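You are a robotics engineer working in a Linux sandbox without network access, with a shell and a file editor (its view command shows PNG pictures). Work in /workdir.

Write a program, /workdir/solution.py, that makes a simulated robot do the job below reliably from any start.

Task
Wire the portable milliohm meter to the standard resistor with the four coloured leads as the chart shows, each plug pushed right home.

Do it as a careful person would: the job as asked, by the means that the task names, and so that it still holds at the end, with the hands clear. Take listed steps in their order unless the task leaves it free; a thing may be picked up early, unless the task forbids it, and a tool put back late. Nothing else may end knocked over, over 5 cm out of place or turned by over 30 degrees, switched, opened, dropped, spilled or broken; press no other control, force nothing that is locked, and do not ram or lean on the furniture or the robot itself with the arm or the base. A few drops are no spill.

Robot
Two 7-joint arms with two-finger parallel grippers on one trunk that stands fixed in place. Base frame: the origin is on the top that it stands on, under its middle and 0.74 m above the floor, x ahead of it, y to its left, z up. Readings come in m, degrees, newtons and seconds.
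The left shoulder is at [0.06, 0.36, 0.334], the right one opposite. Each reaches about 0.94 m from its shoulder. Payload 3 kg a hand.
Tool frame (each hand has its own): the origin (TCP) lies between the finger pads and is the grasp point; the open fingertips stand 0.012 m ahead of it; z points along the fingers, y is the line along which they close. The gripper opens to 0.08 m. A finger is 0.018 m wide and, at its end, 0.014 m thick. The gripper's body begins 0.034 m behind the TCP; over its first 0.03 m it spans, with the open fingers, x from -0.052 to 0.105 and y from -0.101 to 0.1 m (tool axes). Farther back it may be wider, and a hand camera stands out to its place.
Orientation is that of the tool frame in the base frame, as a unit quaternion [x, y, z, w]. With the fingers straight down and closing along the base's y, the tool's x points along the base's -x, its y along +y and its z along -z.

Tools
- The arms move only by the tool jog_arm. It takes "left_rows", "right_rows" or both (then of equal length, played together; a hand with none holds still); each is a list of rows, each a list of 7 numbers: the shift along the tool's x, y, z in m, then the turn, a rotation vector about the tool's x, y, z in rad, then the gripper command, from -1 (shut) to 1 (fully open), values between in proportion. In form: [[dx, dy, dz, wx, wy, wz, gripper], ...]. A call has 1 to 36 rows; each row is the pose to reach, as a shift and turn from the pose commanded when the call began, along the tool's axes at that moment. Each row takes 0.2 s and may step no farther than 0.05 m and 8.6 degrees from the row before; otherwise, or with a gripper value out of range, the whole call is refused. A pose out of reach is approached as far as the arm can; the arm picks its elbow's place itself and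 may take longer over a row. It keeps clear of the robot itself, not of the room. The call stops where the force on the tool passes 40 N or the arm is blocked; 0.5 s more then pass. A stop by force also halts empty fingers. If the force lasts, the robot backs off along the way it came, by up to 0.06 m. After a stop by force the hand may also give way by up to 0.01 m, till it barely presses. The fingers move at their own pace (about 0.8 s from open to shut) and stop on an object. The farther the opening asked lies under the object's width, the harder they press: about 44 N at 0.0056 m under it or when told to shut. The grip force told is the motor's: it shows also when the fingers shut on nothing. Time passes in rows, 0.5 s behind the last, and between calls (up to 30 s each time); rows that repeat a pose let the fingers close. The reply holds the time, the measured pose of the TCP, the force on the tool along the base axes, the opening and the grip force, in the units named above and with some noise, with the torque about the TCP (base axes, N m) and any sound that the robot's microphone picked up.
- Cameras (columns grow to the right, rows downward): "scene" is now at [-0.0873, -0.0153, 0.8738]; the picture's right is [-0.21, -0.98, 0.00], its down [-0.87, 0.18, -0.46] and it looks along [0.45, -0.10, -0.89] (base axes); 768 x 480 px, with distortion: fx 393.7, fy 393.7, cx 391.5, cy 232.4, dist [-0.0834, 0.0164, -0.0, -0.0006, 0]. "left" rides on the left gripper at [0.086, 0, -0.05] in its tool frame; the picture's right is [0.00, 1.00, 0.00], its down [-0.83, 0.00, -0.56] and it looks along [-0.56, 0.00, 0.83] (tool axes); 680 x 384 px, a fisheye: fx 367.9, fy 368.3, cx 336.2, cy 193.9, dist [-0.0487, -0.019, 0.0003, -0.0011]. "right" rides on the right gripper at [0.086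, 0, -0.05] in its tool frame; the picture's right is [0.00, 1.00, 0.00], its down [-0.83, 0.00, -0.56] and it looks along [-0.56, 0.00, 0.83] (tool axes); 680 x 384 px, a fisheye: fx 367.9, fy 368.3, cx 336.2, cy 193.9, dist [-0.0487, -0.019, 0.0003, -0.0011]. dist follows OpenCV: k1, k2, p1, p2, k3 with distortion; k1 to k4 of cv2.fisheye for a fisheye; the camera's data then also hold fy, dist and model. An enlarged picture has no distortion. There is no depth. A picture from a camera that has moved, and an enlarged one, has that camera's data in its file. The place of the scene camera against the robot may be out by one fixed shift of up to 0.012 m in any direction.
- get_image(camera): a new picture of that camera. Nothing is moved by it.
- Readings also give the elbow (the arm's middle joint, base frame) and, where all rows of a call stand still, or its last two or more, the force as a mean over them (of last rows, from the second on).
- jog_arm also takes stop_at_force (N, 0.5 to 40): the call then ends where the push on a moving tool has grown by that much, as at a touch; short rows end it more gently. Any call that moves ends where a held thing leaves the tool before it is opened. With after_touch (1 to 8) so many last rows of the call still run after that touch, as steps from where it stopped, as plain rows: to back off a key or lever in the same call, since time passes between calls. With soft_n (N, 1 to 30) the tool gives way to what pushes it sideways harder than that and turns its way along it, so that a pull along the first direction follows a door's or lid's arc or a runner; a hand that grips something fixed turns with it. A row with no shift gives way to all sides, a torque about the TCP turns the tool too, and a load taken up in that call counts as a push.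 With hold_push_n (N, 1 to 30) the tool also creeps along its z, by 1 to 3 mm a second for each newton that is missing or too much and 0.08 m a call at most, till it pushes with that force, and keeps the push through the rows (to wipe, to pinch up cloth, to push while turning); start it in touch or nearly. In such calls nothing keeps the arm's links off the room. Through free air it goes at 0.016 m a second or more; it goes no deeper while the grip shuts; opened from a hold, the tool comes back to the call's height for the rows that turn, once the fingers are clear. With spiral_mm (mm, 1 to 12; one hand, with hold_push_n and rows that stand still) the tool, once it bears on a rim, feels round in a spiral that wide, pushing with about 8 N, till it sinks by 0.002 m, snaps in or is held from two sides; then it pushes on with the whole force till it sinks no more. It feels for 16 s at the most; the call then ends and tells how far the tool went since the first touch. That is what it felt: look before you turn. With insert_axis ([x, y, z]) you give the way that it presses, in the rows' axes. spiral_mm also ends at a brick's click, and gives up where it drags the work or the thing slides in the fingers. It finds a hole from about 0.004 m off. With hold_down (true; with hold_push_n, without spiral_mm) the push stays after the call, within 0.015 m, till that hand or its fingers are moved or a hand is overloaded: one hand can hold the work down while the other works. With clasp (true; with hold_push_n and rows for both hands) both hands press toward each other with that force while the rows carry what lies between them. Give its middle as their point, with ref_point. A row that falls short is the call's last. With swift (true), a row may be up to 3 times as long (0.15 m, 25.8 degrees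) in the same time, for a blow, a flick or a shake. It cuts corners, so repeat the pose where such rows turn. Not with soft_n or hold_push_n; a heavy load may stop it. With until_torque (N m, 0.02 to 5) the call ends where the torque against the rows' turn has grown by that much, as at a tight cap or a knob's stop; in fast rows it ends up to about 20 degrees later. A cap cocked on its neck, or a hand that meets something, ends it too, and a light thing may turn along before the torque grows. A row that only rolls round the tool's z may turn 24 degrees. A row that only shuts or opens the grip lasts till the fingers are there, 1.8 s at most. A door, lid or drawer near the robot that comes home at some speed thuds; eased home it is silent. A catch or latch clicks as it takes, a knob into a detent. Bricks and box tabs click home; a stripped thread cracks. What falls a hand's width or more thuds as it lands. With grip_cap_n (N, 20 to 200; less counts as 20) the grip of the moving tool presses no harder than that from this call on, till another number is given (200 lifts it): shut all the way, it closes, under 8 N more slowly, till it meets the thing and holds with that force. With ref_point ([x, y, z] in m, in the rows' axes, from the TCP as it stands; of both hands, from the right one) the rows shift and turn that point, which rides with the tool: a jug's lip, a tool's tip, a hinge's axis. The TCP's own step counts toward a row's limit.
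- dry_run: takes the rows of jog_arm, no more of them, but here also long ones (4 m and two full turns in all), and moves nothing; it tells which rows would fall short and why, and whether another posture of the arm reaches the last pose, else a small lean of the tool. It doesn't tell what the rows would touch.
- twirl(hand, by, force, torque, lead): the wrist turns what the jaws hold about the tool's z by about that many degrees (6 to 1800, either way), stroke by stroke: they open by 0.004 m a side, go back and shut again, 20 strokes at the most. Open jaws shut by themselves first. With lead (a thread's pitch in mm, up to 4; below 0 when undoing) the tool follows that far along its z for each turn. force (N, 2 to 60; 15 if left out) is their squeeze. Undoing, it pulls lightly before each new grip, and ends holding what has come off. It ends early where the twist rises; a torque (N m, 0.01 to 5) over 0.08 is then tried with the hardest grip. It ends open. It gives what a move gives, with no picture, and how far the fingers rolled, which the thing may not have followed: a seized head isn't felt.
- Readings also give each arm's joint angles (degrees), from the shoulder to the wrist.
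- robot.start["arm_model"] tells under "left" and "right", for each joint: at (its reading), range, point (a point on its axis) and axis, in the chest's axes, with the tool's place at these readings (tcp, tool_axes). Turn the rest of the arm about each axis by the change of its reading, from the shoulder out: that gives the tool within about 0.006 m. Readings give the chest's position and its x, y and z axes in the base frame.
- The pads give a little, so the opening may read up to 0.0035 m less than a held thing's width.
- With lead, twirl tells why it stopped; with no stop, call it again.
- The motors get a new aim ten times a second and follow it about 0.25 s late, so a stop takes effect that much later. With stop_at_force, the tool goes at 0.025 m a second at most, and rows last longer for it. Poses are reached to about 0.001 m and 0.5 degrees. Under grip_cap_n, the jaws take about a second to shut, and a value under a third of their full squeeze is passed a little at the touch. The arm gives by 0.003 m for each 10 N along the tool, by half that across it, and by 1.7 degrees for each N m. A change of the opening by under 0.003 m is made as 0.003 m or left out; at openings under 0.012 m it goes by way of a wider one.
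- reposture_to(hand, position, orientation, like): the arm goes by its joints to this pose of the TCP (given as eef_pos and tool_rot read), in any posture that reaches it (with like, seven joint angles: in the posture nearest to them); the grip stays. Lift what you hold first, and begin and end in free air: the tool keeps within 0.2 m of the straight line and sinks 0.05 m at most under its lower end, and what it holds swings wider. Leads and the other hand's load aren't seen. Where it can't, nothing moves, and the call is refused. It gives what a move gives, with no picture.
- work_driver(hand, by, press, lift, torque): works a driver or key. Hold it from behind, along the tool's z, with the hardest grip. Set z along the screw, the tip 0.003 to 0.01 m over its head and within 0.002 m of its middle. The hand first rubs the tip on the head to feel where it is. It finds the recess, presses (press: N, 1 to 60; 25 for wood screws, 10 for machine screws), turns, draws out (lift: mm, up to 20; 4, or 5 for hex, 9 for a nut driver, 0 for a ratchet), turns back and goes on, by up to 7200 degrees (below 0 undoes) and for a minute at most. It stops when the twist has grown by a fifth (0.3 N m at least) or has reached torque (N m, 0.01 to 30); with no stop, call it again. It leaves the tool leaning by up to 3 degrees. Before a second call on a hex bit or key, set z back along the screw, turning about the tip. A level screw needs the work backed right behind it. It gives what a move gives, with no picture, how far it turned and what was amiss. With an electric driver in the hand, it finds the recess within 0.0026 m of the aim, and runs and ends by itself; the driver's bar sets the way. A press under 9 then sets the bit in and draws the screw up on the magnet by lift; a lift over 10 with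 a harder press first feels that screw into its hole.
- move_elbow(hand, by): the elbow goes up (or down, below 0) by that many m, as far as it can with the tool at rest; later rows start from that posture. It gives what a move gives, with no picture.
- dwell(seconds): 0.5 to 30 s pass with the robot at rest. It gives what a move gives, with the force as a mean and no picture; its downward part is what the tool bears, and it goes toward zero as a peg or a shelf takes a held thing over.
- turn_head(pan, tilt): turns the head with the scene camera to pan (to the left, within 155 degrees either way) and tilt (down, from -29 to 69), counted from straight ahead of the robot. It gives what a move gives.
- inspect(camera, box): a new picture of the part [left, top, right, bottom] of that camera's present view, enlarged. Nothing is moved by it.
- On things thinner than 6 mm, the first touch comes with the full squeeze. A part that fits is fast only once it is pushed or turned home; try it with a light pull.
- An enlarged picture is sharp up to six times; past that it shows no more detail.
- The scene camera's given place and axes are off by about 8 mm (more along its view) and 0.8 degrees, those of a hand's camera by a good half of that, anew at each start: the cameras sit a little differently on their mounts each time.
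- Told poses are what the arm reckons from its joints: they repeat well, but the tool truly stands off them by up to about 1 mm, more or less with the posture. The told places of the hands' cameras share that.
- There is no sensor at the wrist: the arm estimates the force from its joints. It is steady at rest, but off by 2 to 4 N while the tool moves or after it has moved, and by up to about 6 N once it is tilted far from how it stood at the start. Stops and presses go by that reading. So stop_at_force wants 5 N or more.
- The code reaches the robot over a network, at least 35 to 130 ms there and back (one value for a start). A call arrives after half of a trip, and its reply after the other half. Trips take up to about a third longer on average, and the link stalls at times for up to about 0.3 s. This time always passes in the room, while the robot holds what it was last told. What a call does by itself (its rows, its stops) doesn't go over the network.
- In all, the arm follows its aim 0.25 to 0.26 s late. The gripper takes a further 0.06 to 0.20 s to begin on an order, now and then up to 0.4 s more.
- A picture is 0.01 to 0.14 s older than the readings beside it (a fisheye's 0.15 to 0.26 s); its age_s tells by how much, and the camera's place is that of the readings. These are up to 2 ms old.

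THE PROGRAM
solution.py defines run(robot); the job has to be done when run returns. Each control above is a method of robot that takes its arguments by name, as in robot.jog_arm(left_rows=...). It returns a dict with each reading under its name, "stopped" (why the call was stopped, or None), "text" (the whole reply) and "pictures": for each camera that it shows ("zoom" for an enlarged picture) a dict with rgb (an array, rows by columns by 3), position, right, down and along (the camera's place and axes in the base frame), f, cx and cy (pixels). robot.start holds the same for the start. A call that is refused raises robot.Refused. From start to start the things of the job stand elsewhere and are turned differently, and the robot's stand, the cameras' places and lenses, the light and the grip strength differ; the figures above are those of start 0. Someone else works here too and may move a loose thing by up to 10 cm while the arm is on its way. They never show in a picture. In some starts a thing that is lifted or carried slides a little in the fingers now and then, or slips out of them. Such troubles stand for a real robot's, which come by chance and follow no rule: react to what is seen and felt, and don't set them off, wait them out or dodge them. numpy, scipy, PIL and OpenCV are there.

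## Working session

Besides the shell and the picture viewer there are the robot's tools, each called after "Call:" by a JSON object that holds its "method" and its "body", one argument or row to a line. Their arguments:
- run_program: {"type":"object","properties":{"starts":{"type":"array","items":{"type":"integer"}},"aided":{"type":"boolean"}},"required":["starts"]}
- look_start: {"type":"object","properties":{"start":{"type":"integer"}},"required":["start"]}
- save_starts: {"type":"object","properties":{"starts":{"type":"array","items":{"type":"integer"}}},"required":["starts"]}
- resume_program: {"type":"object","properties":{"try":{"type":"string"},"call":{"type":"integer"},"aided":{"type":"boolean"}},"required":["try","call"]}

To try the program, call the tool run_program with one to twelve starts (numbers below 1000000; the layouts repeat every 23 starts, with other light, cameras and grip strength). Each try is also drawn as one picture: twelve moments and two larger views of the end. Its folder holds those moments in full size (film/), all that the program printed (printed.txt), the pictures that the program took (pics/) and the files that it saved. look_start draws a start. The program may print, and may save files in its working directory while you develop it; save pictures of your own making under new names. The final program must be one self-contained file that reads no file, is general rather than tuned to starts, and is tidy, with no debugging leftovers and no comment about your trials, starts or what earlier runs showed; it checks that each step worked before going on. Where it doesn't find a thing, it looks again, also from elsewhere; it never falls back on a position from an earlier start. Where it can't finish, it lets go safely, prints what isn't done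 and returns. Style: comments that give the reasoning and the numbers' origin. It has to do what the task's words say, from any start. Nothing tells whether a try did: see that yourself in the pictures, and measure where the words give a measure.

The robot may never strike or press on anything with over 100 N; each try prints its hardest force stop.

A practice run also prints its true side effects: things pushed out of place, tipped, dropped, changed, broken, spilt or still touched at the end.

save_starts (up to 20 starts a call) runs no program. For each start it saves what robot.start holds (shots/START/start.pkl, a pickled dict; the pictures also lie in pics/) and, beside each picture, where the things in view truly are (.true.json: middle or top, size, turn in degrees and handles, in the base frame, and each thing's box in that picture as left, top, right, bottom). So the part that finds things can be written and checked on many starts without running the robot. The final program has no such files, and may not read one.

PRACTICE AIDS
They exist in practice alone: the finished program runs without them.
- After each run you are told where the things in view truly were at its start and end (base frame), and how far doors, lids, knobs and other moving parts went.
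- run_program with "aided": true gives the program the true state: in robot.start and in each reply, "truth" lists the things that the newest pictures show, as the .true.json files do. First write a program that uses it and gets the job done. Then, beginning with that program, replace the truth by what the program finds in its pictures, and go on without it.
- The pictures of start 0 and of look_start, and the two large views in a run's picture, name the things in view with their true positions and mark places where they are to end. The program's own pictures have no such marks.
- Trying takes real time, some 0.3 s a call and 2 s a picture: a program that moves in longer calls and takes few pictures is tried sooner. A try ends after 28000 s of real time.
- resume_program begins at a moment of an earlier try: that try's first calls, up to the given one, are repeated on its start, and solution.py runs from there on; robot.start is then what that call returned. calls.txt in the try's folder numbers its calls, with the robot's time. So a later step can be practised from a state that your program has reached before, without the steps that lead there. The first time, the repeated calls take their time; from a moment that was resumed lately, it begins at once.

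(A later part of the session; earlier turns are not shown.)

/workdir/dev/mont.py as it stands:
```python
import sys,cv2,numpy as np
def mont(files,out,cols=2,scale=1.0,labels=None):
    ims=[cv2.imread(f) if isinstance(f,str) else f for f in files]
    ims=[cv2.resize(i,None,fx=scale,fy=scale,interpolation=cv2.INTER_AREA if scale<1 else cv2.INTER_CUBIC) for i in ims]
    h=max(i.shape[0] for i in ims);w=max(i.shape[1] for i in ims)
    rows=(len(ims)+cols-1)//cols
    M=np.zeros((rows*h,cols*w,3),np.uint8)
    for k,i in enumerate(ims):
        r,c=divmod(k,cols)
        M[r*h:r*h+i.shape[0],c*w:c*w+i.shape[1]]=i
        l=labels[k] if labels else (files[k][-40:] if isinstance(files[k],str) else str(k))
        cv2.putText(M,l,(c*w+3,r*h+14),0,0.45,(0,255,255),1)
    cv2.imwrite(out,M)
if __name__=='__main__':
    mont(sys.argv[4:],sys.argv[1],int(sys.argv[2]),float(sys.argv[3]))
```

```bash
cd /workdir && cat src/55_grasps.py && sed -n 1,270p src/60_job.py
```

```text
# ---------------------------------------------------------------------------- grasps

# A plug lying flat is taken near its rear, with the hand leaning over its cord. It then points
# 40 degrees off the fingers, and stands upright once the hand leans that much the other way. With
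# more tilt the gripper would meet the bench, with much less its camera would later meet the panel.
BEST_TILT, LEAST_TILT = 50.0, 43.0
GRASP_BACK = 0.011
GRASP_OPENING = 0.024
# Closing fingers turn a plug into line; from further askew, they also squeeze it toward their tips.
MOST_SKEW = 12.0
# Where the pads bear on a held plug (tool frame); it turns about this point when it slips.
PAD_CONTACT = np.array([-0.004, 0.0, 0.007])


class Grasp:
    """A way for an arm to take a lying plug: with that tilt, turned by that much from leaning over
    the cord, and that far off the body toward the pin. Those that do not fit a socket serve to
    move the plug to a better place."""

    def __init__(self, arm, turn=0.0, tilt=BEST_TILT, off_body=0.0):
        self.arm, self.turn, self.tilt, self.off_body = arm, turn, tilt, off_body
        self.skew = wrap(2.0 * turn) / 2.0
        self.fits_socket = abs(turn) <= MOST_SKEW and tilt >= LEAST_TILT and not off_body
        self.opening = GRASP_OPENING + 0.0006 * max(abs(self.skew) - MOST_SKEW, 0.0)

    def pose(self, plug):
        place = plug.middle + (self.off_body - GRASP_BACK * self.fits_socket) * plug.axis
        # The fingers' lowest corner (12 mm ahead of the TCP, 9 mm aside) stays 1 mm off the top.
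        place[2] += heading(self.tilt) @ (0.012, 0.009, 0.0) + 0.001 - BODY_HALF_WIDTH
        return np.array([*place, self.arm.easy_yaw(place, yaw_of(-plug.axis) + self.turn), self.tilt])

    def is_open(self, bench, plug, margin, loose=()):
        """Whether the hand can come down on the plug in this way."""
        pose = self.pose(plug)
        return (self.arm.can_take(shifted(pose, 0.04 * UP)) and bench.holds(pose)
                and bench.clearance(pose, margin + (self.opening - GRASP_OPENING) / 2, loose) > 0.001)

    def cost(self, plug):
        """Lowest for a straight grasp that fits a socket, well within the arm's reach."""
        stretch = self.arm.stretch(shifted(self.pose(plug), 0.04 * UP))
        if self.fits_socket:
            detour = (BEST_TILT - self.tilt) / 5
        else:
            detour = 3.5 + self.tilt / 50 + abs(wrap(self.turn)) / 360 + 100 * abs(self.off_body)
        return detour + abs(self.skew) / 10 + 30 * max(0.26 - stretch, 0.0) + 10 * max(stretch - 0.5, 0.0)

    def has_caught(self, target, opening):
        """Whether fingers that have shut to that opening hold the target and no cord with it."""
        if isinstance(target, Cord):
            return THINNEST_CORD < opening < THICKEST_CORD
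        widest = WIDEST_FLAT * np.abs(target.axes[2, 1:]).sum()
        return (THINNEST_CORD if self.off_body else NARROWEST_FLAT) < opening < widest

    def holding(self, colour):
        """The plug in the tool frame, as it lies in the fingers once they have turned it into line."""
        lying = Plug(colour, np.zeros(3), np.eye(3))
        pose = self.pose(lying)
        pose[3] -= self.skew
        return lying.into(pose[:3], tool_axes(pose))


def all_grasps(arms):
    turns = np.add.outer((0.0, 180.0), (0.0, -MOST_SKEW, MOST_SKEW, -25.0, 25.0, -40.0, 40.0)).ravel()
    # Where no finger gets beside the body, the pin or the cord just behind the boot may be free.
    return [Grasp(*choice) for choice in itertools.product(
        arms, turns, (BEST_TILT, LEAST_TILT, 25.0, 0.0), (0.0, 0.026, -0.034))]


def pitch_of(held):
    """The angle between a held plug and the fingers."""
    return float(np.degrees(np.arctan2(held.axis[0], held.axis[2])))


def turned_in_hand(held, angle):
    turn = Rotation.from_euler("y", angle, degrees=True).as_matrix()
    return held.out_of(PAD_CONTACT - turn @ PAD_CONTACT, turn)


# ---------------------------------------------------------------------------- the job

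# The hand works from behind a socket, so the resistor's front row (yellow, green) comes first.
ORDER = ("yellow", "green", "black", "red")
IN_FRONT = {"black": ["P2"], "red": ["P1"]}
MOST_SETBACKS = 10
# Where the pin is tried, from the aim: a socket draws it in from about 1 mm off. The aim is least
# sure along x, where the plug may also turn in the fingers.
HOPS = 0.0014 * np.array([(0, 0, 0), (1, 0, 0), (-1, 0, 0), (0, 1, 0), (0, -1, 0), (2, 0, 0), (-2, 0, 0)])
# Dark corners and loops of cord score up to 0.47, plugs in plain view 0.6 and more.
SURE_SCORE = 0.52
# With the TCP this high, a lead (0.49 m of cord and a plug) hangs clear of the bench.
HANGING_HEIGHT = 0.58
# A plug takes up to about 25 N.
PUSH_FORCE = 30.0
# A plug's height is measured to about 0.3 mm; on a cord it stands 2 mm off home at least.
HOME_GAP = 0.0011
# Turns (degrees) that work a cord out from under a plug, and keep the gripper off the plugs next to it.
TWISTS = (0, 0, 0, 0, 0, 7, 14, 21, 14, 7, 0, -7, -14, -21, -14, -7, 0, 0)
# A standing plug is taken as with this tilt, so that the hand's camera stays above the panel.
REGRIP_TILT = 58.0


class Job:
    def __init__(self, robot):
        readings = dict(robot.start)
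        self.arms = [Arm(robot, readings, side) for side in ("left", "right")]
        self.troubles = (Setback, robot.Refused)
        self.bench = None
        self.sides = {}
        self.surveys = {}
        self.failed_grasps = []
        self.awkward_places = []
        self.in_hand = None
        self.not_home = set()
        self.setbacks = dict.fromkeys(ORDER, 0)

    def other(self, arm):
        return self.arms[arm is self.arms[0]]

    def nearest_arm(self, place):
        return self.arms[int(place[1] < self.bench.beside_board(0, 0.0))]

    def rest(self, arm):
        """Takes an arm out to its own side, where it leaves the other the whole board."""
        pose = np.array([*(arm.base + 0.36 * heading(arm.sign * 65.0)), arm.sign * 65.0, 20.0])
        if not arm.is_at(pose):
            arm.swing(pose)

    # ------------------------------------------------------------------------ the kit

    def prepare(self):
        for arm in self.arms:
            # The hands start as low as the chart's top, and a swing may dip by 5 cm.
            arm.move(shifted(arm.pose(), max(0.35 - arm.pose()[2], 0.0) * UP))
            self.rest(arm)
        found = [self.calibrate(arm) for arm in self.arms]
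        self.bench = Bench({name: (found[0][name] + found[1][name]) / 2 for name in PANEL_HALF})

    def find_kit(self, arm):
        """Searches the part of the bench that both arms reach."""
        for x, y in ((0.32, -0.10), (0.28, -0.22), (0.36, 0.05), (0.45, -0.10), (0.30, 0.20)):
            arm.swing(viewpoint([x, y, PANEL_HEIGHT], 0.33, 0.0, CAMERA_DOWN_TILT))
            view = arm.look()
            collars = find_collars(view, (x, y), (0.18, 0.36))
            panels = {name: find_panel(view, collars, name) for name in PANEL_HALF}
            if all(pose is not None for pose in panels.values()):
                return view, Bench(panels)
        raise Setback("the meter and the resistor were not found")

    def calibrate(self, arm):
        """Finds the error of an arm's camera, and gives the panels' poses as that arm sees them."""
        view, bench = self.find_kit(arm)
        middle = bench.middle()
        views = [view]
        for pose in (viewpoint(middle, 0.24, -90.0 * arm.sign, 10.0),
                     viewpoint(middle, 0.20, -180.0 * arm.sign, 0.0),
                     np.array([*(middle + (0.06, 0.0, 0.13)), -180.0 * arm.sign, -39.0])):
            if arm.reaches(arm.roomy(pose)):
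                arm.move(arm.roomy(pose))
                views.append(arm.look())
        bench.travel(arm, shifted(arm.pose(), 0.12 * UP))
        self.rest(arm)
        sightings = []
        for view in views:
            pairs = [(name, view.project(place)) for place, _ in find_collars(view, middle, (0.09, 0.22))
                     for name in SOCKETS if np.linalg.norm(place - bench.socket(name)) < 0.021]
            if pairs:
                sightings.append((view.picture, *zip(*pairs)))
        arm.mount, panels = calibrate(sightings, bench.panels)
        #@ print("CAL", arm.mount, panels, [len(s[1]) for s in sightings])
        return panels

    def check_kit(self, arm):
        """Looks the panels over for one that has moved and for plugs that have come out."""
        self.rest(self.other(arm))
        arm.opening = FULL_OPENING
        arm.swing(arm.roomy(viewpoint(self.bench.middle(), 0.33, 0.0, 44.0)))
        for panel, pose in self.bench.panels.items():
            view = arm.look(on_panel(pose, (0.0, 0.0)), 0.17)
            self.bench.follow(view, panel)
            #@ bare = self.bench.bare_sockets(view, panel); print("MOVED" if np.any(self.bench.panels[panel] != pose) else "OUT" if bare & self.bench.seated else "BARE", sorted(bare), self.bench.panels[panel])
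            self.bench.seated -= self.bench.bare_sockets(view, panel)
        self.not_home &= self.bench.seated

    # ------------------------------------------------------------------------ taking up a plug

    def survey(self, sign, x, turn):
        """Three views of the bench to the left of the board (sign 1), to its right, or of the kit (0).
        With the hand turned inward by 90 degrees, the pictures' long side runs along x."""
        middle = np.array([x, self.bench.beside_board(sign, 0.2), 0.0])
        arm = self.arms[int(middle[1] < 0.0)]
        yaw = -turn * arm.sign
        self.rest(self.other(arm))
        arm.opening = FULL_OPENING
        views = []
        for way, offset, tilt in ((0.0, 0.05, 52.0), (90.0, 0.07, 42.0), (-90.0, 0.07, 42.0)):
            pose = arm.roomy(viewpoint(middle + offset * heading(yaw + way), 0.42, yaw, tilt))
            (arm.move if views else arm.swing)(pose)
            views.append(arm.look())
        return views, middle

    def is_loose(self, plug):
        """Tells a loose plug from one in its socket, and from marks on the panels' walls. One that
        lies on a known top is set to that top's height, which is surer than the measured one."""
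        lying = self.bench.height(plug.middle) + BODY_HALF_WIDTH
        if abs(plug.middle[2] - lying) < 0.0105:
            plug.middle[2] = lying
        return plug.middle[2] >= lying and all(np.linalg.norm((plug.middle - self.bench.socket(name))[:2]) > 0.025
                                               for name in self.bench.seated)

    def grasp_options(self, target, loose):
        """The ways to take a plug or a piece of cord, as (cost, target, grasp)."""
        others = [plug for plug in loose if plug is not target]
        to_ends = [plug.middle - target.middle for plug in others if plug.colour == target.colour]
        options = []
        for grasp in all_grasps(self.arms):
            if isinstance(target, Cord):
                if grasp.fits_socket or grasp.off_body:
                    continue
                # A cord is the last resort. It is best taken near its plug, with the whole fingertips.
                cost = 9 + 20 * min(map(np.linalg.norm, to_ends), default=0.2) + grasp.tilt / 10
            else:
                # A doubtful find that does not lie on the bench top is seldom a plug.
                cost = 12 * (target.score < SURE_SCORE and target.middle[2] > BOARD_HEIGHT)
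            if grasp.is_open(self.bench, target, 0.003, others):
                cost += sum(3 + 2 * (grasp.tilt == tried.tilt) for place, tried in self.failed_grasps
                            if np.linalg.norm(place - target.middle) < 0.02)
                cost += 4.5 * (grasp.arm is not self.nearest_arm(target.middle))
                options.append((cost + grasp.cost(target) + 8 * (1 - target.score), target, grasp))
        return options

    def search(self, colour):
        """Searches the bench for a lead's loose end. Gives the ways to take it or its cord, best first."""
        signs = sorted((1, -1, 0), key=lambda sign: sign != self.sides.get(colour))
        options, sure = [], set()
        for (x, turn), sign in itertools.product(((0.31, 0.0), (0.38, 90.0), (0.22, 0.0)), signs):
            if colour in sure and sign != self.sides[colour]:
                continue
            try:
                views, middle = self.survey(sign, x, turn)
            except Setback:
                continue
            loose = [plug for any_colour in CHART for plug in locate_plugs(views, any_colour, middle, (0.28, 0.33))
                     if self.is_loose(plug)]
            self.surveys[sign] = views, loose
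            sure = {plug.colour for plug in loose if plug.score > SURE_SCORE}
            self.sides.update(dict.fromkeys(sure, sign))
            #@ print("SURVEY", sign, x, [(p.colour, p.middle.round(3).tolist(), round(yaw_of(-p.axis)), round(p.score, 2)) for p in loose])
            plugs = [plug for plug in loose if plug.colour == colour][:len(self.bench.free(CHART[colour]))]
            for target in plugs + locate_cords(views, colour, middle, (0.28, 0.33)):
                options += self.grasp_options(target, loose)
            if colour in sure and options:
                break
        return sorted(options, key=lambda option: option[0])

    def approach(self, colour):
        """Brings a hand over a lead's loose end, or failing that over its cord."""
        for _, target, grasp in self.search(colour)[:8]:
            arm, pose = grasp.arm, grasp.pose(target)
            #@ print("OPTION" if grasp.fits_socket else "TOW", type(target).__name__, round(_, 1), target.middle.round(3), arm.side, grasp.turn, grasp.tilt, grasp.off_body)
            self.rest(self.other(arm))
            arm.opening = grasp.opening + 0.006
            self.failed_grasps.append((target.middle, grasp))
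            self.bench.travel(arm, pose)
            if arm.reaches(shifted(pose, 0.04 * UP), pose):
                # Not all that stands on and round the bench is known, so the hand feels its way down.
                if arm.feel(shifted(pose, 0.04 * UP), 15.0, 0.02):
                    raise Setback(f"something stands over the {colour} lead")
                return target, grasp
        raise Setback(f"the {colour} lead could not be reached")

    def look_closely(self, arm, plug):
        view = arm.look(plug.middle, 0.05)
        for near in spot_plugs(view, plug.colour, plug.middle, (0.04, 0.04), plug.middle[2]):
            if np.linalg.norm(near.middle - plug.middle) < 0.015 and near.axis @ plug.axis > 0.9:
                return max((fit_plug(view, guess, UP, 0.005, 12.0) for guess in (near, near.on_edge())),
                           key=lambda fit: fit.score)
        raise Setback(f"the {plug.colour} plug is not where it was seen")

    def take(self, target, grasp):
        arm, pose = grasp.arm, grasp.pose(target)
        arm.opening = grasp.opening
        arm.move(shifted(pose, 0.018 * UP), step=0.01)
        arm.feel(pose, 8.0)
        # Fingers that stand on a cord stop 3 mm short, and still take the plug.
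        if arm.pose()[2] > pose[2] + (0.0035 if grasp.fits_socket else 0.007):
            raise Setback(f"something is in the way at the {target.colour} lead")
        if not grasp.has_caught(target, arm.grip(0.0)):
            arm.grip(GRASP_OPENING)
            raise Setback(f"the fingers did not close on the {target.colour} lead alone")
        self.failed_grasps.pop()
        self.in_hand = target, grasp

    def tow(self, cord, grasp):
        """Draws a plug that no finger gets beside into the open, by its cord. The cord is let fall
        from low down; laid down, it would coil round the fingers."""
        arm = grasp.arm
        self.take(cord, grasp)
        way = (self.bench.kit[0] + 0.08, self.bench.beside_board(self.nearest_arm(cord.middle).sign, 0.2)) - cord.middle[:2]
        # Little slack is sure to be left toward a plug that is in its socket.
        pull = np.append(way * min(1.0, 0.08 / np.linalg.norm(way)), 0.12)
        arm.feel(shifted(arm.pose(), pull), 10.0, 0.02)
        arm.grip(2 * GRASP_OPENING)
        self.in_hand = None
        self.lift(arm)

    def drawback(self, place):
        """How badly a plug would lie there: out of reach, by other plugs or the arm's foot, or off the bare bench."""
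        arm = self.nearest_arm(place.middle)
        views, loose = self.surveys.get(arm.sign, ((), ()))
        patch = level_grid(place.middle, (0.06, 0.04), 0.002, PIN_RADIUS, yaw_of(place.axis))
        bare = max((view.sample(patch, np.maximum(colour_map(view, "blue"), colour_map(view, place.colour))).mean()
                    for view in views), default=0.0)
        shunned = self.awkward_places + [plug.middle for plug in loose if plug.colour != place.colour]
        crowding = sum(ramp(np.linalg.norm(other - place.middle), 0.12, 0.03) for other in shunned)
        crowding += 2 * ramp(np.linalg.norm((arm.base - place.middle)[:2]), 0.24, 0.14)
        # Once it is let go, the cord may turn the plug by up to 40 degrees.
        blocked = sum(not Grasp(arm, turn).is_open(self.bench, place, 0.02) for turn in range(-40, 41, 20))
        return blocked + 3 * crowding + 20 * (1 - bare)

    def parking_places(self, colour, near):
        """Where a plug could lie in the open, best first, within its cord's length (0.49 m) of its socket.
        The slack is to bulge away from the robot: a pin that points away from the shoulder is out of reach."""
        seated = self.bench.seated.intersection(CHART[colour])
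        anchor = min((self.bench.socket(name) * (1, 1, 0) for name in seated or CHART[colour]),
                     key=lambda socket: np.linalg.norm(socket - near))
        places = [Plug(colour, anchor + distance * heading(sign * bearing) + BODY_HALF_WIDTH * UP,
                       level_axes(heading(sign * (bearing + 35.0))))
                  for bearing in (70, 55, 85, 100) for distance in (0.35, 0.31, 0.38) for sign in (1, -1)]
        return sorted(places, key=lambda place: self.drawback(place) + 5 * np.linalg.norm(place.middle - near))

    def lay_down(self):
        target, grasp = self.in_hand
        arm = grasp.arm
        straight = Grasp(arm, grasp.turn - grasp.skew, grasp.tilt, grasp.off_body)
        self.rest(self.other(arm))
        for place in self.parking_places(target.colour, target.middle):
            pose = shifted(straight.pose(place), 0.003 * UP)
            if straight.is_open(self.bench, place, 0.01):
                self.bench.travel(arm, pose)
                if arm.reaches(pose):
                    if not arm.feel(shifted(pose, 0.02 * UP), 15.0, 0.02):
                        arm.feel(pose, 6.0)
                    break
        self.let_go(arm)
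        self.lift(arm)
```

```bash
cd /workdir && sed -n 270,530p src/60_job.py; cat dev/mk.sh dev/wrap.py dev/sum.sh dev/from.sh dev/ed.py
```

```text
    def let_go(self, arm):
        """Opens the fingers and draws them back along their length."""
        self.in_hand = None
        arm.grip(0.022)
        arm.move(drawn_back(arm.pose(), 0.04))

    def pick(self, colour):
        """Takes a plug so that it fits a socket; one that lies badly for that is moved first.
        Gives the arm, and the plug in its tool frame."""
        for _ in range(4):
            target, grasp = self.approach(colour)
            arm = grasp.arm
            if isinstance(target, Cord):
                self.tow(target, grasp)
                continue
            self.take(self.look_closely(arm, target), grasp)
            if grasp.fits_socket:
                held = grasp.holding(colour)
                return arm, held.on_edge() if arm.reading("width") > WIDEST_FLAT else held
            self.awkward_places.append(target.middle)
            self.lay_down()
        raise Setback(f"the {colour} plug does not come to lie where it can be taken")

    # ------------------------------------------------------------------------ plugging in

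    def carry_first(self, arm, colour, end):
        """Carries a lead's first plug. The lead is lifted right off the bench, where it comes free of
        the others and untwists; its second plug is then set down in the open."""
        start = arm.pose()
        place = self.parking_places(colour, start[:3])[0]
        # The cord arches out of the plug, and hangs 8 cm from the TCP.
        over = np.array([*(place.tip - 0.08 * heading(end[3]))[:2], HANGING_HEIGHT, end[3], 0.0])
        self.bench.travel(arm, shifted(start, TRAVEL_HEIGHT * UP),
                          np.array([*(start + over)[:2] / 2, HANGING_HEIGHT, 0.7 * start[3] + 0.3 * end[3], 10.0]))
        self.bench.travel(arm, over)
        # Touching down stops the plug's swing; the cord is then paid out the way it is to lie.
        arm.move(shifted(over, -0.11 * UP), step=0.02)
        #@ self.arms[0].robot.get_image(camera="scene"); print("HANG", place.middle, round(yaw_of(-place.axis)), over, round(self.drawback(place), 1))
        self.bench.travel(arm, shifted(over, -0.22 * place.axis - 0.2 * UP), end)

    def carry_second(self, arm, socket, twin, end):
        """Carries a lead's second plug. High behind the first one, the cord comes off the panels and
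        cannot wind round the fingers. Coming down in front of the board then leaves the slack there,
        clear of the sockets and at least 0.17 m inward of the arms' feet."""
        front = max(self.bench.kit[0] - 0.14, 0.15)
        inward = abs(arm.base[1]) - 0.17
        high, low = np.clip([0.75 * twin[1] + 0.25 * socket[1], 0.3 * twin[1] + 0.7 * socket[1]], -inward, inward)
        yaw = arm.easy_yaw(socket, 180.0)
        self.bench.travel(arm, np.array([twin[0] + 0.05, twin[1], 0.39, yaw, -40.0]))
        self.bench.travel(arm, np.array([front, high, 0.35, yaw, -40.0]),
                          np.array([front, low, TRAVEL_HEIGHT, yaw, -40.0]), end)

    def watch_post(self, watcher, target, twin):
        """From where the idle hand sees a plug at target from the side, against the plain bench and
        not in line with its twin."""
        backdrop = self.bench.beside_board(-watcher.sign, 0.24)
        tilt = 90.0 + CAMERA_DOWN_TILT - np.degrees(np.arctan2(target[2], abs(backdrop - target[1])))
        for slant, distance in sorted(itertools.product((0, 10, 20, 30), (0.30, 0.38, 0.46)),
                                      key=lambda pair: pair[0] + 150 * pair[1]):
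            pose = viewpoint(target, distance, watcher.sign * (90.0 - slant), tilt)
            if (watcher.stretch(pose) > 0.27 and not watcher.is_cramped(pose) and self.bench.clearance(pose, 0.02) > 0.03
                    and abs((twin - target) @ tool_axes(pose)[:, 1]) > 0.02):
                break
        return pose

    def take_aim(self, arm, held, name):
        """Measures how the plug now sits in the fingers, and where its socket is. Gives both, or
        None if either is hidden. Each camera is trusted across its line of sight only."""
        arm.settle()
        pose = arm.pose()
        axes = tool_axes(pose)
        watcher = self.other(arm)
        socket = self.bench.socket(name)
        own = self.bench.sockets_seen(arm.look(socket, 0.035), socket, 0.03)
        view = watcher.look(socket + [(0.0, 0.05, 0.0), (0.0, -0.05, 0.0), (0.05, 0.0, 0.0)], 0.025)
        across = self.bench.sockets_seen(view, socket, 0.13)
        guess = turned_in_hand(held, 5.0).out_of(pose[:3], axes)
        view = watcher.look(guess.middle, 0.04)
        if across:
            # The watcher sees the plug as far off as it sees the nearest socket.
            view.origin -= across[min(across, key=lambda other: np.linalg.norm(self.bench.socket(other) - socket))]
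        seen = fit_plug(view, guess, axes[:, 1], 0.008, 25.0)
        #@ s = seen.into(pose[:3], axes); print("SEEN %.0f s%.0f" % (pitch_of(s), seen.score * 100), (s.middle[::2] * 1000).round(1), "own", [(v * 1000).round(1)[:2] for n, v in own.items()], "acr", len(across), "" if pin_shows(view, seen) else "NOPIN")
        if not pin_shows(view, seen) or name not in {**own, **across}:
            return None
        return seen.into(pose[:3], axes), socket + (own.get(name, np.zeros(3)) @ axes[:, 1]) * axes[:, 1]

    def sideways_error(self, arm, held, socket):
        """With the pin just over the socket, the hand's own camera sees both at once. Gives by how
        much the aim has to go to the side, or nothing if either is hidden."""
        view = arm.look(socket + 0.016 * UP, 0.028)
        pose = arm.pose()
        side = tool_axes(pose)[:, 1]
        plug = held.out_of(pose[:3], tool_axes(pose))
        collar, seen = fit_collar(view, socket)
        pin = fit_plug(view, plug, np.cross(plug.axis, side), 0.003, 5.0)
        #@ print("SIDE %.1f %.1f" % ((collar - socket) @ side * 1000, (pin.tip - plug.tip) @ side * 1000), round(seen, 2), pin_shows(view, pin))
        return (seen > 0.4 and pin_shows(view, pin)) * (collar - socket - pin.tip + plug.tip) @ side * side

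    def enter(self, arm, held, name, shown):
        """Sets the pin into the socket's mouth. Gives the hand's pose with the plug right home."""
        yaw = arm.easy_yaw(shown[:3], self.bench.panels[SOCKETS[name][0]][2] + 180.0)
        for hop in HOPS:
            arm.move(shown)
            aim = self.take_aim(arm, held, name)
            if aim is None:
                # A turn to and fro swings the cord out of the line of sight.
                self.bench.travel(arm, shown + (-0.03, 0.0, 0.12, -30.0 * arm.sign, 0.0), shown)
                arm.move(shifted(shown, (0.0, 0.015, 0.0)))
                aim = self.take_aim(arm, held, name)
            if aim is None:
                raise Setback(f"the {held.colour} plug or socket {name} cannot be seen")
            held, socket = aim
            # Past 51 degrees the hand's camera would meet the panel; a socket rights a plug by 6 more.
            if not 22.0 < pitch_of(held) < 57.0:
                raise Setback(f"the {held.colour} plug has turned too far in the fingers")
            home = pose_with(held.tip, socket + hop - (PIN_LENGTH + 0.0004) * UP, yaw, -min(pitch_of(held), 51.0))
            arm.move(shifted(home, 0.05 * UP), shifted(home, 0.021 * UP), step=0.012)
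            home = shifted(home, self.sideways_error(arm, held, socket))
            arm.move(shifted(home, 0.019 * UP))
            arm.heard_snap = False
            # On the rim the pin stops 16 mm short of home, in the mouth 10 mm.
            arm.feel(shifted(home, 0.009 * UP), 6.0, 0.0015)
            #@ print("LEFT", ((arm.pose() - home)[:3] * 1000).round(1))
            if arm.pose()[2] < home[2] + 0.013:
                return home
        raise Setback(f"the {held.colour} plug did not find socket {name}")

    def press(self, arm, name, twist=False):
        """Pushes straight down until the hand sinks no more, then takes most of the load off."""
        pose, socket = arm.pose(), self.bench.socket(name)
        downward = (-UP @ tool_axes(pose)).tolist()
        if twist:
            pivot = (socket - pose[:3]) @ tool_axes(pose)
            arm.jog(arm.rows([pose_with(pivot, socket, pose[3] + turn, pose[4]) for turn in TWISTS]),
                    hold_push_n=0.7 * PUSH_FORCE, insert_axis=downward)
        for _ in range(4):
            before = arm.pose()[2]
            arm.jog(np.zeros((6, 6)), hold_push_n=PUSH_FORCE, insert_axis=downward)
            if before - arm.pose()[2] < 0.0004:
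                break
        # Leaning as it does, the arm gives by about 0.2 mm for each newton.
        arm.jog(arm.rows([shifted(arm.pose(), 0.00021 * max(arm.reading("contact_force")[2] - 3.0, 0.0) * UP)]))

    def push_home(self, arm, colour, name, home):
        """Presses a plug whose pin is in the socket's mouth, until it is seen to be right home."""
        if not arm.feel(shifted(home, -0.003 * UP), 12.0, 0.002) and not arm.heard_snap:
            raise Setback(f"the {colour} plug gave way in the fingers at socket {name}")
        socket = self.bench.socket(name)
        grasp = Grasp(arm, 0.0, REGRIP_TILT)
        hold = pose_with(grasp.holding(colour).tip, socket - PIN_LENGTH * UP, home[3], REGRIP_TILT - 90.0)
        for attempt in range(5):
            self.press(arm, name, twist=attempt + arm.heard_snap > 1)
            self.bench.seated.add(name)
            self.not_home.add(name)
            self.let_go(arm)
            arm.move(drawn_back(hold, 0.04))
            gap = gap_under(arm.look(socket + 0.024 * UP, 0.032), colour, socket)
            #@ print("GAP", gap and round(gap * 1000, 1), "snap" * arm.heard_snap)
            if gap is None and not arm.heard_snap:
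                self.bench.seated.remove(name)
                raise Setback(f"the {colour} plug did not stay in socket {name}")
            if gap is None or gap < HOME_GAP:
                self.not_home.remove(name)
                return
            # Let go, the plug has righted itself in the socket; a new grip then pushes it straight.
            arm.feel(shifted(hold, min(gap, 0.005) * UP), 10.0)
            if arm.grip(0.0) < NARROWEST_FLAT:
                raise Setback(f"the {colour} plug could not be taken again in socket {name}")
            self.in_hand = Plug(colour, socket, level_axes(-UP)), grasp
        # A plug that has not latched comes out freely. Pulling harder than this would lift the panel.
        if not arm.feel(shifted(arm.pose(), PIN_LENGTH * UP), 9.0, 0.001):
            self.bench.seated.remove(name)
            raise Setback(f"the {colour} plug does not go home in socket {name}")
        self.press(arm, name, twist=True)
        self.let_go(arm)

    def connect(self, colour):
        """Puts one more plug of that lead into its socket."""
        self.check_kit(self.arms[self.sides.get(colour, 1) < 0])
        arm, held = self.pick(colour)
        name, twin = sorted(CHART[colour], key=lambda name: (
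            name in self.bench.seated, abs(self.bench.socket(name)[1] - arm.pose()[1])))
        watcher = self.other(arm)
        stage = self.bench.socket(name) + 0.085 * UP
        #@ print("=====", colour, name, arm.side)
        post = self.watch_post(watcher, stage, self.bench.socket(twin))
        shown = pose_with(held.middle, stage, arm.easy_yaw(stage, post[3] + 90.0 * watcher.sign), -pitch_of(held))
        if twin in self.bench.seated:
            self.carry_second(arm, self.bench.socket(name), self.bench.socket(twin), shown)
        else:
            self.carry_first(arm, colour, shown)
        arm.move(shown)
        watcher.opening = FULL_OPENING
        watcher.swing(post)
        self.push_home(arm, colour, name, self.enter(arm, held, name, shown))
        self.bench.travel(arm, shifted(arm.pose(), 0.14 * UP))

    # ------------------------------------------------------------------------ seeing it through

    def attempt(self, step, *arguments):
        """Runs a step and tells whether it worked."""
        try:
            step(*arguments)
        except self.troubles as trouble:
            print(f"Setback: {trouble}")
            return False
        return True

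    def lift(self, arm):
        arm.move(shifted(arm.pose(), 0.025 * UP), step=0.005)
        self.bench.travel(arm, shifted(arm.pose(), max(0.28 - arm.pose()[2], 0.0) * UP))

    def clear_hands(self):
        """After a setback: lifts both hands, and lays down what one of them still holds."""
        for arm in self.arms:
            if arm.reading("width") < THINNEST_CORD:
                arm.opening = GRASP_OPENING
            self.attempt(self.lift, arm)
        if self.in_hand:
            arm = self.in_hand[1].arm
            if arm.opening == 0.0 and not self.attempt(self.lay_down):
                self.attempt(self.let_go, arm)
            self.in_hand = None

    def unfinished(self):
        return [colour for colour in ORDER if self.bench is None or self.bench.free(CHART[colour])]

    def wire(self):
        in_a_row = dict.fromkeys(ORDER, 0)
        while True:
            colours = [colour for colour in self.unfinished() if self.setbacks[colour] < MOST_SETBACKS]
            if not colours:
                return
            # A lead that gives trouble thrice waits for the next, which may be what lies in its way.
            colour = min(colours, key=lambda colour: (len(self.bench.free(IN_FRONT.get(colour, ()))),
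                                                      in_a_row[colour] // 3))
            if self.attempt(self.connect, colour):
                in_a_row = dict.fromkeys(ORDER, 0)
            else:
                in_a_row[colour] += 1
                self.setbacks[colour] += 1
                self.clear_hands()
            if not self.unfinished():
                self.attempt(self.check_kit, self.arms[1])


def run(robot):
    job = Job(robot)
    if job.attempt(job.prepare) or job.attempt(job.prepare):
        job.wire()
    for arm in job.arms:
        job.attempt(job.rest, arm)
    for colour in job.unfinished():
        print("Not done: the {} lead does not join {} and {}.".format(colour, *CHART[colour]))
    for name in sorted(job.not_home):
        print(f"Not done: the plug in socket {name} was not seen to be right home.")
#!/bin/bash
# usage: mk.sh [extra files]; builds the practice solution.  mk.sh final: the clean one
cd /workdir
if [ "$1" = final ]; then cat src/[0-9]*.py | grep -v '^ *#@' > solution.py
else cat src/[0-9]*.py "$@" dev/wrap.py | sed 's/^\( *\)#@ /\1/' > solution.py; fi
python3 -m py_compile solution.py && wc -l solution.py


# ======================= practice-only wrapper =======================
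import pickle, time, traceback, os, sys
np.set_printoptions(precision=4, suppress=True, linewidth=220)
class Spy:
    def __init__(s, robot):
        s.r = robot; s.start = robot.start; s.Refused = robot.Refused; s.n = 0; s.t0 = time.time()
        s.truth = robot.start.get('truth'); s.state = {k: v for k, v in robot.start.items() if k not in ('pictures', 'truth')}
    def __getattr__(s, name):
        def call(**k):
            f = sys._getframe(1); tag = ''
            while f is not None and not tag:
                if isinstance(f.f_locals.get('self'), Job): tag = f.f_code.co_name
                f = f.f_back
            t = time.time()
            try: r = getattr(s.r, name)(**k)
            except s.Refused as e:
                s.n += 0; print('REFUSED', name, tag, str(e)[:200], {a: b for a, b in k.items() if 'rows' not in a}); raise
            s.n += 1
            if 'left_eef_pos' in r: s.state.update({a: b for a, b in r.items() if a not in ('pictures', 'truth')})
            head = '#%d %s/%s t=%s w=%.0f' % (s.n, tag, name[:4], s.state.get('t'), time.time() - s.t0)
            if name in ('jog_arm', 'reposture_to', 'move_elbow'):
                for h in ('left', 'right'):
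                    if h + '_rows' in k or k.get('hand') == h:
                        ex = [l[:150] for l in r['text'].split('\n') if l.startswith(('heard', 'the ', 'stopped')) or 'short' in l]
                        print(head, h[0], len(k.get(h + '_rows', [])), {a: b for a, b in k.items() if a.endswith(('force', '_n', 'mm'))} or '', r[h + '_eef_pos'], 'F', r[h + '_contact_force'], 'w', r[h + '_width'], 'q', [round(v) for v in r[h + '_joint angles']], ex or '')
            elif name == 'dry_run':
                print(head, r['text'][:160].replace('\n', ' | '))
            elif name in ('get_image', 'inspect'):
                s.truth = r.get('truth')
                p = dict(list(r['pictures'].values())[0])
                f = 'x%03d_%s_%s' % (s.n, k['camera'], tag)
                cv2.imwrite(f + '.png', p['rgb'][:, :, ::-1])
                p.pop('rgb')
                arm = ARMS.get(k['camera']); b = JOBS[0].bench if JOBS else None
                pickle.dump(dict(pic=p, truth=s.truth, state=dict(s.state), mount=arm.mount if arm else np.zeros(6), mounts={h: a.mount for h, a in ARMS.items()}, bench=dict(vars(b)) if b else None), open(f + '.pkl', 'wb'))
                print(head, f)
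                if s.truth and NOW and tag not in ('calibrate', 'find_kit'):
                    print('      T', ' | '.join('%s %d %d' % (t['centre'], wrap(t['yaw'] + 90), t['tilt']) for t in s.truth if t['name'].startswith(NOW[0] + ' ban')))
            else:
                print(head, r.get('stopped'))
            return r
        return call
ARMS = {}; JOBS = []; NOW = []
def _hook(cls, name, before=None, after=None):
    old = getattr(cls, name)
    def new(me, *a, **k):
        if before: before(me, *a)
        out = old(me, *a, **k)
        if after: after(me, *a)
        return out
    setattr(cls, name, new)
_hook(Arm, '__init__', after=lambda me, *a: ARMS.__setitem__(me.side, me))
_hook(Job, '__init__', after=lambda me, *a: JOBS.append(me))
_hook(Job, 'connect', before=lambda me, colour, *a: NOW.insert(0, colour))
_run = run
def run(robot):
    global SPY
    SPY = Spy(robot)
    try:
        _run(SPY)
    except Exception:
        print(traceback.format_exc())
    print('WALL %.0f SIM %s' % (time.time() - SPY.t0, SPY.state.get('t'))); print(' ' * 3000)
#!/bin/bash
# usage: sum.sh NNN  -> one line per plug
cd /workdir
for d in runs/$1_start*; do echo "--- $d"; grep "=====\|^SEEN\|^LEFT\|^Setb\|^GAP\|^SIDE\|^REFUSED\|^Traceback\|Error\|^Not done\|^WALL\|^TOW\|leant\|^MOVED\|^OUT" $d/printed.txt | sed -E 's/array//g; s/ +/ /g; s/[()]//g; s/\x27//g; s/\[ /[/g; s/ \]/]/g' | uniq | tr '\n' ';' | sed 's/=====/\n/g' | cut -c1-${2:-420}; echo; done
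#!/bin/bash
# usage: from.sh RUN_DIR_SUFFIX pattern nlines [all]
cd /workdir
if [ -z "$4" ]; then F='^#'; else F='^#.*\(survey\|rest/\|check_kit\)'; fi
awk -v p="$2" '$0~p{f=1} f' runs/$1/printed.txt | grep -v "$F" | uniq | cut -c1-${5:-230} | head -$3
def edit(p,*pairs):
    p='/workdir/src/'+p; s=open(p).read()
    for a,b in pairs:
        if isinstance(a,tuple):
            i=s.index(a[0]); j=s.index(a[1],i) if a[1] else len(s); s=s[:i]+b+s[j:]
        else:
            assert s.count(a)==1,(p,a,s.count(a)); s=s.replace(a,b)
    open(p,'w').write(s)
```

```bash
cd /workdir && ls runs | tail -15 && ls runs/025_start21 | grep -v pkl | sed -n 1,400p | tr '\n' ' ' | cut -c1-6000
```

```text
024_start21
024_start7
024_start8
025_start0
025_start1
025_start11
025_start13
025_start17
025_start19
025_start21
025_start3
025_start5
025_start7
025_start8
025_start9
calls.txt film film.png pics printed.txt solution.py x011_left_find_kit.png x015_left_calibrate.png x019_left_calibrate.png x023_left_calibrate.png x031_right_find_kit.png x034_right_find_kit.png x038_right_calibrate.png x042_right_calibrate.png x046_right_calibrate.png x053_left_check_kit.png x054_left_check_kit.png x059_left_survey.png x062_left_survey.png x065_left_survey.png x070_left_look_closely.png x078_scene_carry_first.png x085_left_take_aim.png x087_right_take_aim.png x088_right_take_aim.png x091_left_sideways_error.png x1000_right_take_aim.png x101_left_push_home.png x109_left_check_kit.png x110_left_check_kit.png x115_left_survey.png x118_left_survey.png x121_left_survey.png x126_left_look_closely.png x137_left_take_aim.png x139_right_take_aim.png x140_right_take_aim.png x143_left_sideways_error.png x153_left_push_home.png x161_left_check_kit.png x162_left_check_kit.png x167_left_survey.png x170_left_survey.png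 x173_left_survey.png x179_right_survey.png x182_right_survey.png x185_right_survey.png x190_right_look_closely.png x198_scene_carry_first.png x206_right_take_aim.png x208_left_take_aim.png x209_left_take_aim.png x212_right_sideways_error.png x223_right_push_home.png x230_right_check_kit.png x231_right_check_kit.png x235_right_survey.png x238_right_survey.png x241_right_survey.png x246_right_look_closely.png x258_right_take_aim.png x260_left_take_aim.png x261_left_take_aim.png x264_right_sideways_error.png x274_right_push_home.png x280_right_check_kit.png x281_right_check_kit.png x285_right_survey.png x288_right_survey.png x291_right_survey.png x296_right_look_closely.png x311_right_survey.png x314_right_survey.png x317_right_survey.png x322_right_look_closely.png x330_scene_carry_first.png x338_right_take_aim.png x340_left_take_aim.png x341_left_take_aim.png x344_right_sideways_error.png x354_right_push_home.png x361_right_check_kit.png x362_right_check_kit.png x366_right_survey.png x369_right_survey.png x372_right_survey.png x377_right_look_closely.png x389_right_take_aim.png x391_left_take_aim.png x392_left_take_aim.png x395_right_sideways_error.png x405_right_push_home.png x413_left_check_kit.png x414_left_check_kit.png x419_left_survey.png x422_left_survey.png x425_left_survey.png x430_left_look_closely.png x438_scene_carry_first.png x445_left_take_aim.png x447_right_take_aim.png x448_right_take_aim.png x451_left_sideways_error.png x461_left_push_home.png x468_left_check_kit.png x469_left_check_kit.png x474_left_survey.png x477_left_survey.png x480_left_survey.png x485_left_look_closely.png x496_left_take_aim.png x498_right_take_aim.png x499_right_take_aim.png x503_left_take_aim.png x504_right_take_aim.png x505_right_take_aim.png x522_left_check_kit.png x523_left_check_kit.png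 x528_left_survey.png x531_left_survey.png x534_left_survey.png x539_left_look_closely.png x551_left_take_aim.png x553_right_take_aim.png x554_right_take_aim.png x558_left_take_aim.png x559_right_take_aim.png x560_right_take_aim.png x577_left_check_kit.png x578_left_check_kit.png x583_left_survey.png x586_left_survey.png x589_left_survey.png x594_left_look_closely.png x606_left_take_aim.png x608_right_take_aim.png x609_right_take_aim.png x613_left_take_aim.png x614_right_take_aim.png x615_right_take_aim.png x632_left_check_kit.png x633_left_check_kit.png x638_left_survey.png x641_left_survey.png x644_left_survey.png x649_left_look_closely.png x661_left_take_aim.png x663_right_take_aim.png x664_right_take_aim.png x668_left_take_aim.png x669_right_take_aim.png x670_right_take_aim.png x687_left_check_kit.png x688_left_check_kit.png x693_left_survey.png x696_left_survey.png x699_left_survey.png x704_left_look_closely.png x716_left_take_aim.png x718_right_take_aim.png x719_right_take_aim.png x723_left_take_aim.png x724_right_take_aim.png x725_right_take_aim.png x742_left_check_kit.png x743_left_check_kit.png x748_left_survey.png x751_left_survey.png x754_left_survey.png x759_left_look_closely.png x771_left_take_aim.png x773_right_take_aim.png x774_right_take_aim.png x778_left_take_aim.png x779_right_take_aim.png x780_right_take_aim.png x797_left_check_kit.png x798_left_check_kit.png x803_left_survey.png x806_left_survey.png x809_left_survey.png x814_left_look_closely.png x826_left_take_aim.png x828_right_take_aim.png x829_right_take_aim.png x833_left_take_aim.png x834_right_take_aim.png x835_right_take_aim.png x852_left_check_kit.png x853_left_check_kit.png x858_left_survey.png x861_left_survey.png x864_left_survey.png x869_left_look_closely.png x881_left_take_aim.png x883_right_take_aim.png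 x884_right_take_aim.png x888_left_take_aim.png x889_right_take_aim.png x890_right_take_aim.png x907_left_check_kit.png x908_left_check_kit.png x913_left_survey.png x916_left_survey.png x919_left_survey.png x924_left_look_closely.png x936_left_take_aim.png x938_right_take_aim.png x939_right_take_aim.png x943_left_take_aim.png x944_right_take_aim.png x945_right_take_aim.png x962_left_check_kit.png x963_left_check_kit.png x968_left_survey.png x971_left_survey.png x974_left_survey.png x979_left_look_closely.png x991_left_take_aim.png x993_right_take_aim.png x994_right_take_aim.png x998_left_take_aim.png x999_right_take_aim.png 
```

```bash
cd /workdir && bash dev/sum.sh 025 330 | sed -n 1,200p | grep -A14 "start13\|start21" | cut -c1-330
```

```text
--- runs/025_start13

 yellow U+ left;SEEN 40 s51 [0.2 14.1] own [[-0.5, -0.]] acr 3 ;SIDE 0.1 0.1 0.81 True;LEFT [-0.3 0.2 10.9];GAP -0.1 snap;
 yellow P1 left;SEEN 59 s44 [2.6 13.2] own [[-0.5, 0.3]] acr 5 ;Setback: the yellow plug has turned too far in the fingers;
 yellow P1 left;SEEN 40 s53 [1.5 15.9] own [[-0.3, 0.4]] acr 5 ;SIDE 0.0 0.8 0.69 True;LEFT [-0.5 -0.1 10.9];GAP -0.3 snap;
 green P2 right;SEEN 41 s52 [0.6 14.6] own [[-0.8, -0.6]] acr 2 ;SIDE 0.1 0.7 0.71 True;LEFT [0.1 0.5 11.2];GAP 0.0 snap;TOW Plug 6.1 [0.296 -0.45 0.006] right 180.0 43.0 0.0;
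 green U- right;SEEN 40 s55 [0.4 15.6] own [[0.2, -1.2]] acr 1 ;SIDE 0.0 1.8 0.62 True;LEFT [-0.1 0.2 9.9];GAP -0.2 snap;
 black C2 right;SEEN 47 s47 [0.1 17.1] own [[-0.5, -0.9]] acr 1 ;SIDE 0.1 0.8 0.62 True;LEFT [0.1 0.5 10.];GAP -0.4 snap;
 black I- right;SEEN 44 s52 [-0.6 13.] own [[0.6, -1.1]] acr 1 ;SIDE 0.3 1.2 0.62 True;LEFT [0.5 0.5 19.6];SEEN 43 s50 [-1. 12.6] own [[0.6, -1.]] acr 1 ;SIDE 0.4 0.8 0.77 True;LEFT [-0.6 0.3 11.2];GAP 1.3 ;GAP 1.0 ;
 red I+ left;SEEN 48 s54 [1.2 15.6] own [[0.6, -0.]] acr 1 ;SIDE -1.2 0.6 0.62 True;LEFT [0.5 -1.2 19.5];SEEN 47 s54 [1. 15.7] own [[0.3, -0.1]] acr 1 ;SIDE -0.8 0.8 0.54 True;LEFT [0.2 -0.4 19.4];SEEN 47 s54 [0.8 15.7] own [[0.6, 0.1]] acr 1 ;SIDE -0.8 0.7 0.52 True;LEFT [0.5 -0.7 11.];GAP 3.3 ;GAP 3.5 ;GAP 2.7 ;GAP 3.2 ;GAP 3.
 red C1 left;SEEN 41 s52 [-0.2 14.4] own [[0.6, 0.2]] acr 0 ;SIDE -0.1 0.8 0.65 True;LEFT [0.5 -0.4 9.6];GAP 0.0 snap;Not done: the plug in socket I+ was not seen to be right home.;WALL 2423 SIM 970.2;

--- runs/025_start17

 yellow U+ left;SEEN 43 s51 [1.2 15.] own [[-0.3, -0.2]] acr 3 ;SIDE 0.0 0.7 0.56 True;LEFT [-0. -0.1 10.3];GAP -0.1 snap;
--
--- runs/025_start21

 yellow U+ left;SEEN 41 s52 [-0. 13.8] own [[-1.5, -1.5]] acr 3 ;SIDE 0.1 -0.3 0.69 True;LEFT [-0.1 0. 9.6];GAP 0.3 snap;
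 yellow P1 left;SEEN 46 s50 [1.8 13.6] own [[-1.8, -1.]] acr 5 ;SIDE 0.4 0.4 0.23 True;LEFT [0.3 0. 9.7];GAP 0.6 snap;
 green P2 right;SEEN 41 s50 [1.1 16.4] own [[0.4, -0.]] acr 2 ;SIDE 0.1 -0.6 0.73 True;LEFT [-0.1 0.4 10.7];GAP 0.2 snap;
 green U- right;SEEN 43 s53 [1.8 16.] own [[0.1, -0.2]] acr 3 ;SIDE 0.1 0.2 0.69 True;LEFT [0.1 -0.3 10.7];GAP -0.1 snap;TOW Plug 9.5 [0.093 -0.578 0.006] right 0.0 43.0 0.026;
 black C2 right;SEEN 44 s45 [0.7 16.] own [[0.3, 0.]] acr 1 ;SIDE 0.3 -0.2 0.44 True;LEFT [-0. 0.4 10.];GAP 0.2 snap;
 black I- right;SEEN 40 s50 [1.3 17.7] own [[0.1, -0.]] acr 2 ;SIDE 0.4 0.2 0.92 True;LEFT [-0.2 -0.3 10.1];GAP 0.1 snap;
 red I+ left;SEEN 41 s49 [0. 13.6] own [[-1. , -1.5]] acr 2 ;SIDE 0.6 -0.3 0.71 True;LEFT [0.1 -0.1 10.2];GAP 0.2 snap;
 red C1 left;SEEN 47 s50 [2.5 11.2] own [] acr 0 ;SEEN 54 s47 [3.6 10.7] own [] acr 0 ;Setback: the red plug or socket C1 cannot be seen;
 red C1 left;SEEN 49 s52 [3.1 12.6] own [] acr 0 ;SEEN 49 s52 [3.2 12.5] own [] acr 0 ;Setback: the red plug or socket C1 cannot be seen;
 red C1 left;SEEN 50 s47 [4.6 11.] own [] acr 0 ;SEEN 49 s46 [4.8 11.1] own [] acr 0 ;Setback: the red plug or socket C1 cannot be seen;
 red C1 left;SEEN 40 s54 [1.9 13.4] own [] acr 0 ;SEEN 40 s47 [1.8 13.2] own [] acr 0 ;Setback: the red plug or socket C1 cannot be seen;
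 red C1 left;SEEN 43 s54 [1.8 13.2] own [] acr 0 ;SEEN 48 s52 [3.9 13.9] own [] acr 0 ;Setback: the red plug or socket C1 cannot be seen;
 red C1 left;SEEN 44 s52 [3.2 12.9] own [] acr 0 ;SEEN 44 s49 [3.4 12.9] own [] acr 0 ;Setback: the red plug or socket C1 cannot be seen;
```

```bash
cd /workdir && r=runs/025_start21; python3 dev/mont.py /tmp/m1.png 3 0.8 $r/x468_left_check_kit.png $r/x469_left_check_kit.png $r/x496_left_take_aim.png $r/x498_right_take_aim.png $r/x499_right_take_aim.png $r/x438_scene_carry_first.png; r=runs/025_start13; ls $r | grep -v pkl | grep "^x4\|^x5" | tr '\n' ' '
```

```text
x408_right_push_home.png x416_right_check_kit.png x417_right_check_kit.png x422_right_survey.png x425_right_survey.png x428_right_survey.png x433_right_look_closely.png x444_right_take_aim.png x446_left_take_aim.png x447_left_take_aim.png x450_right_sideways_error.png x455_right_take_aim.png x456_left_take_aim.png x457_left_take_aim.png x460_right_sideways_error.png x471_right_push_home.png x481_right_push_home.png x489_left_check_kit.png x490_left_check_kit.png x495_left_survey.png x498_left_survey.png x501_left_survey.png x506_left_look_closely.png x514_scene_carry_first.png x521_left_take_aim.png x523_right_take_aim.png x524_right_take_aim.png x527_left_sideways_error.png x532_left_take_aim.png x533_right_take_aim.png x534_right_take_aim.png x537_left_sideways_error.png x542_left_take_aim.png x543_right_take_aim.png x544_right_take_aim.png x547_left_sideways_error.png x558_left_push_home.png x568_left_push_home.png x578_left_push_home.png x588_left_push_home.png x598_left_push_home.png 
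```

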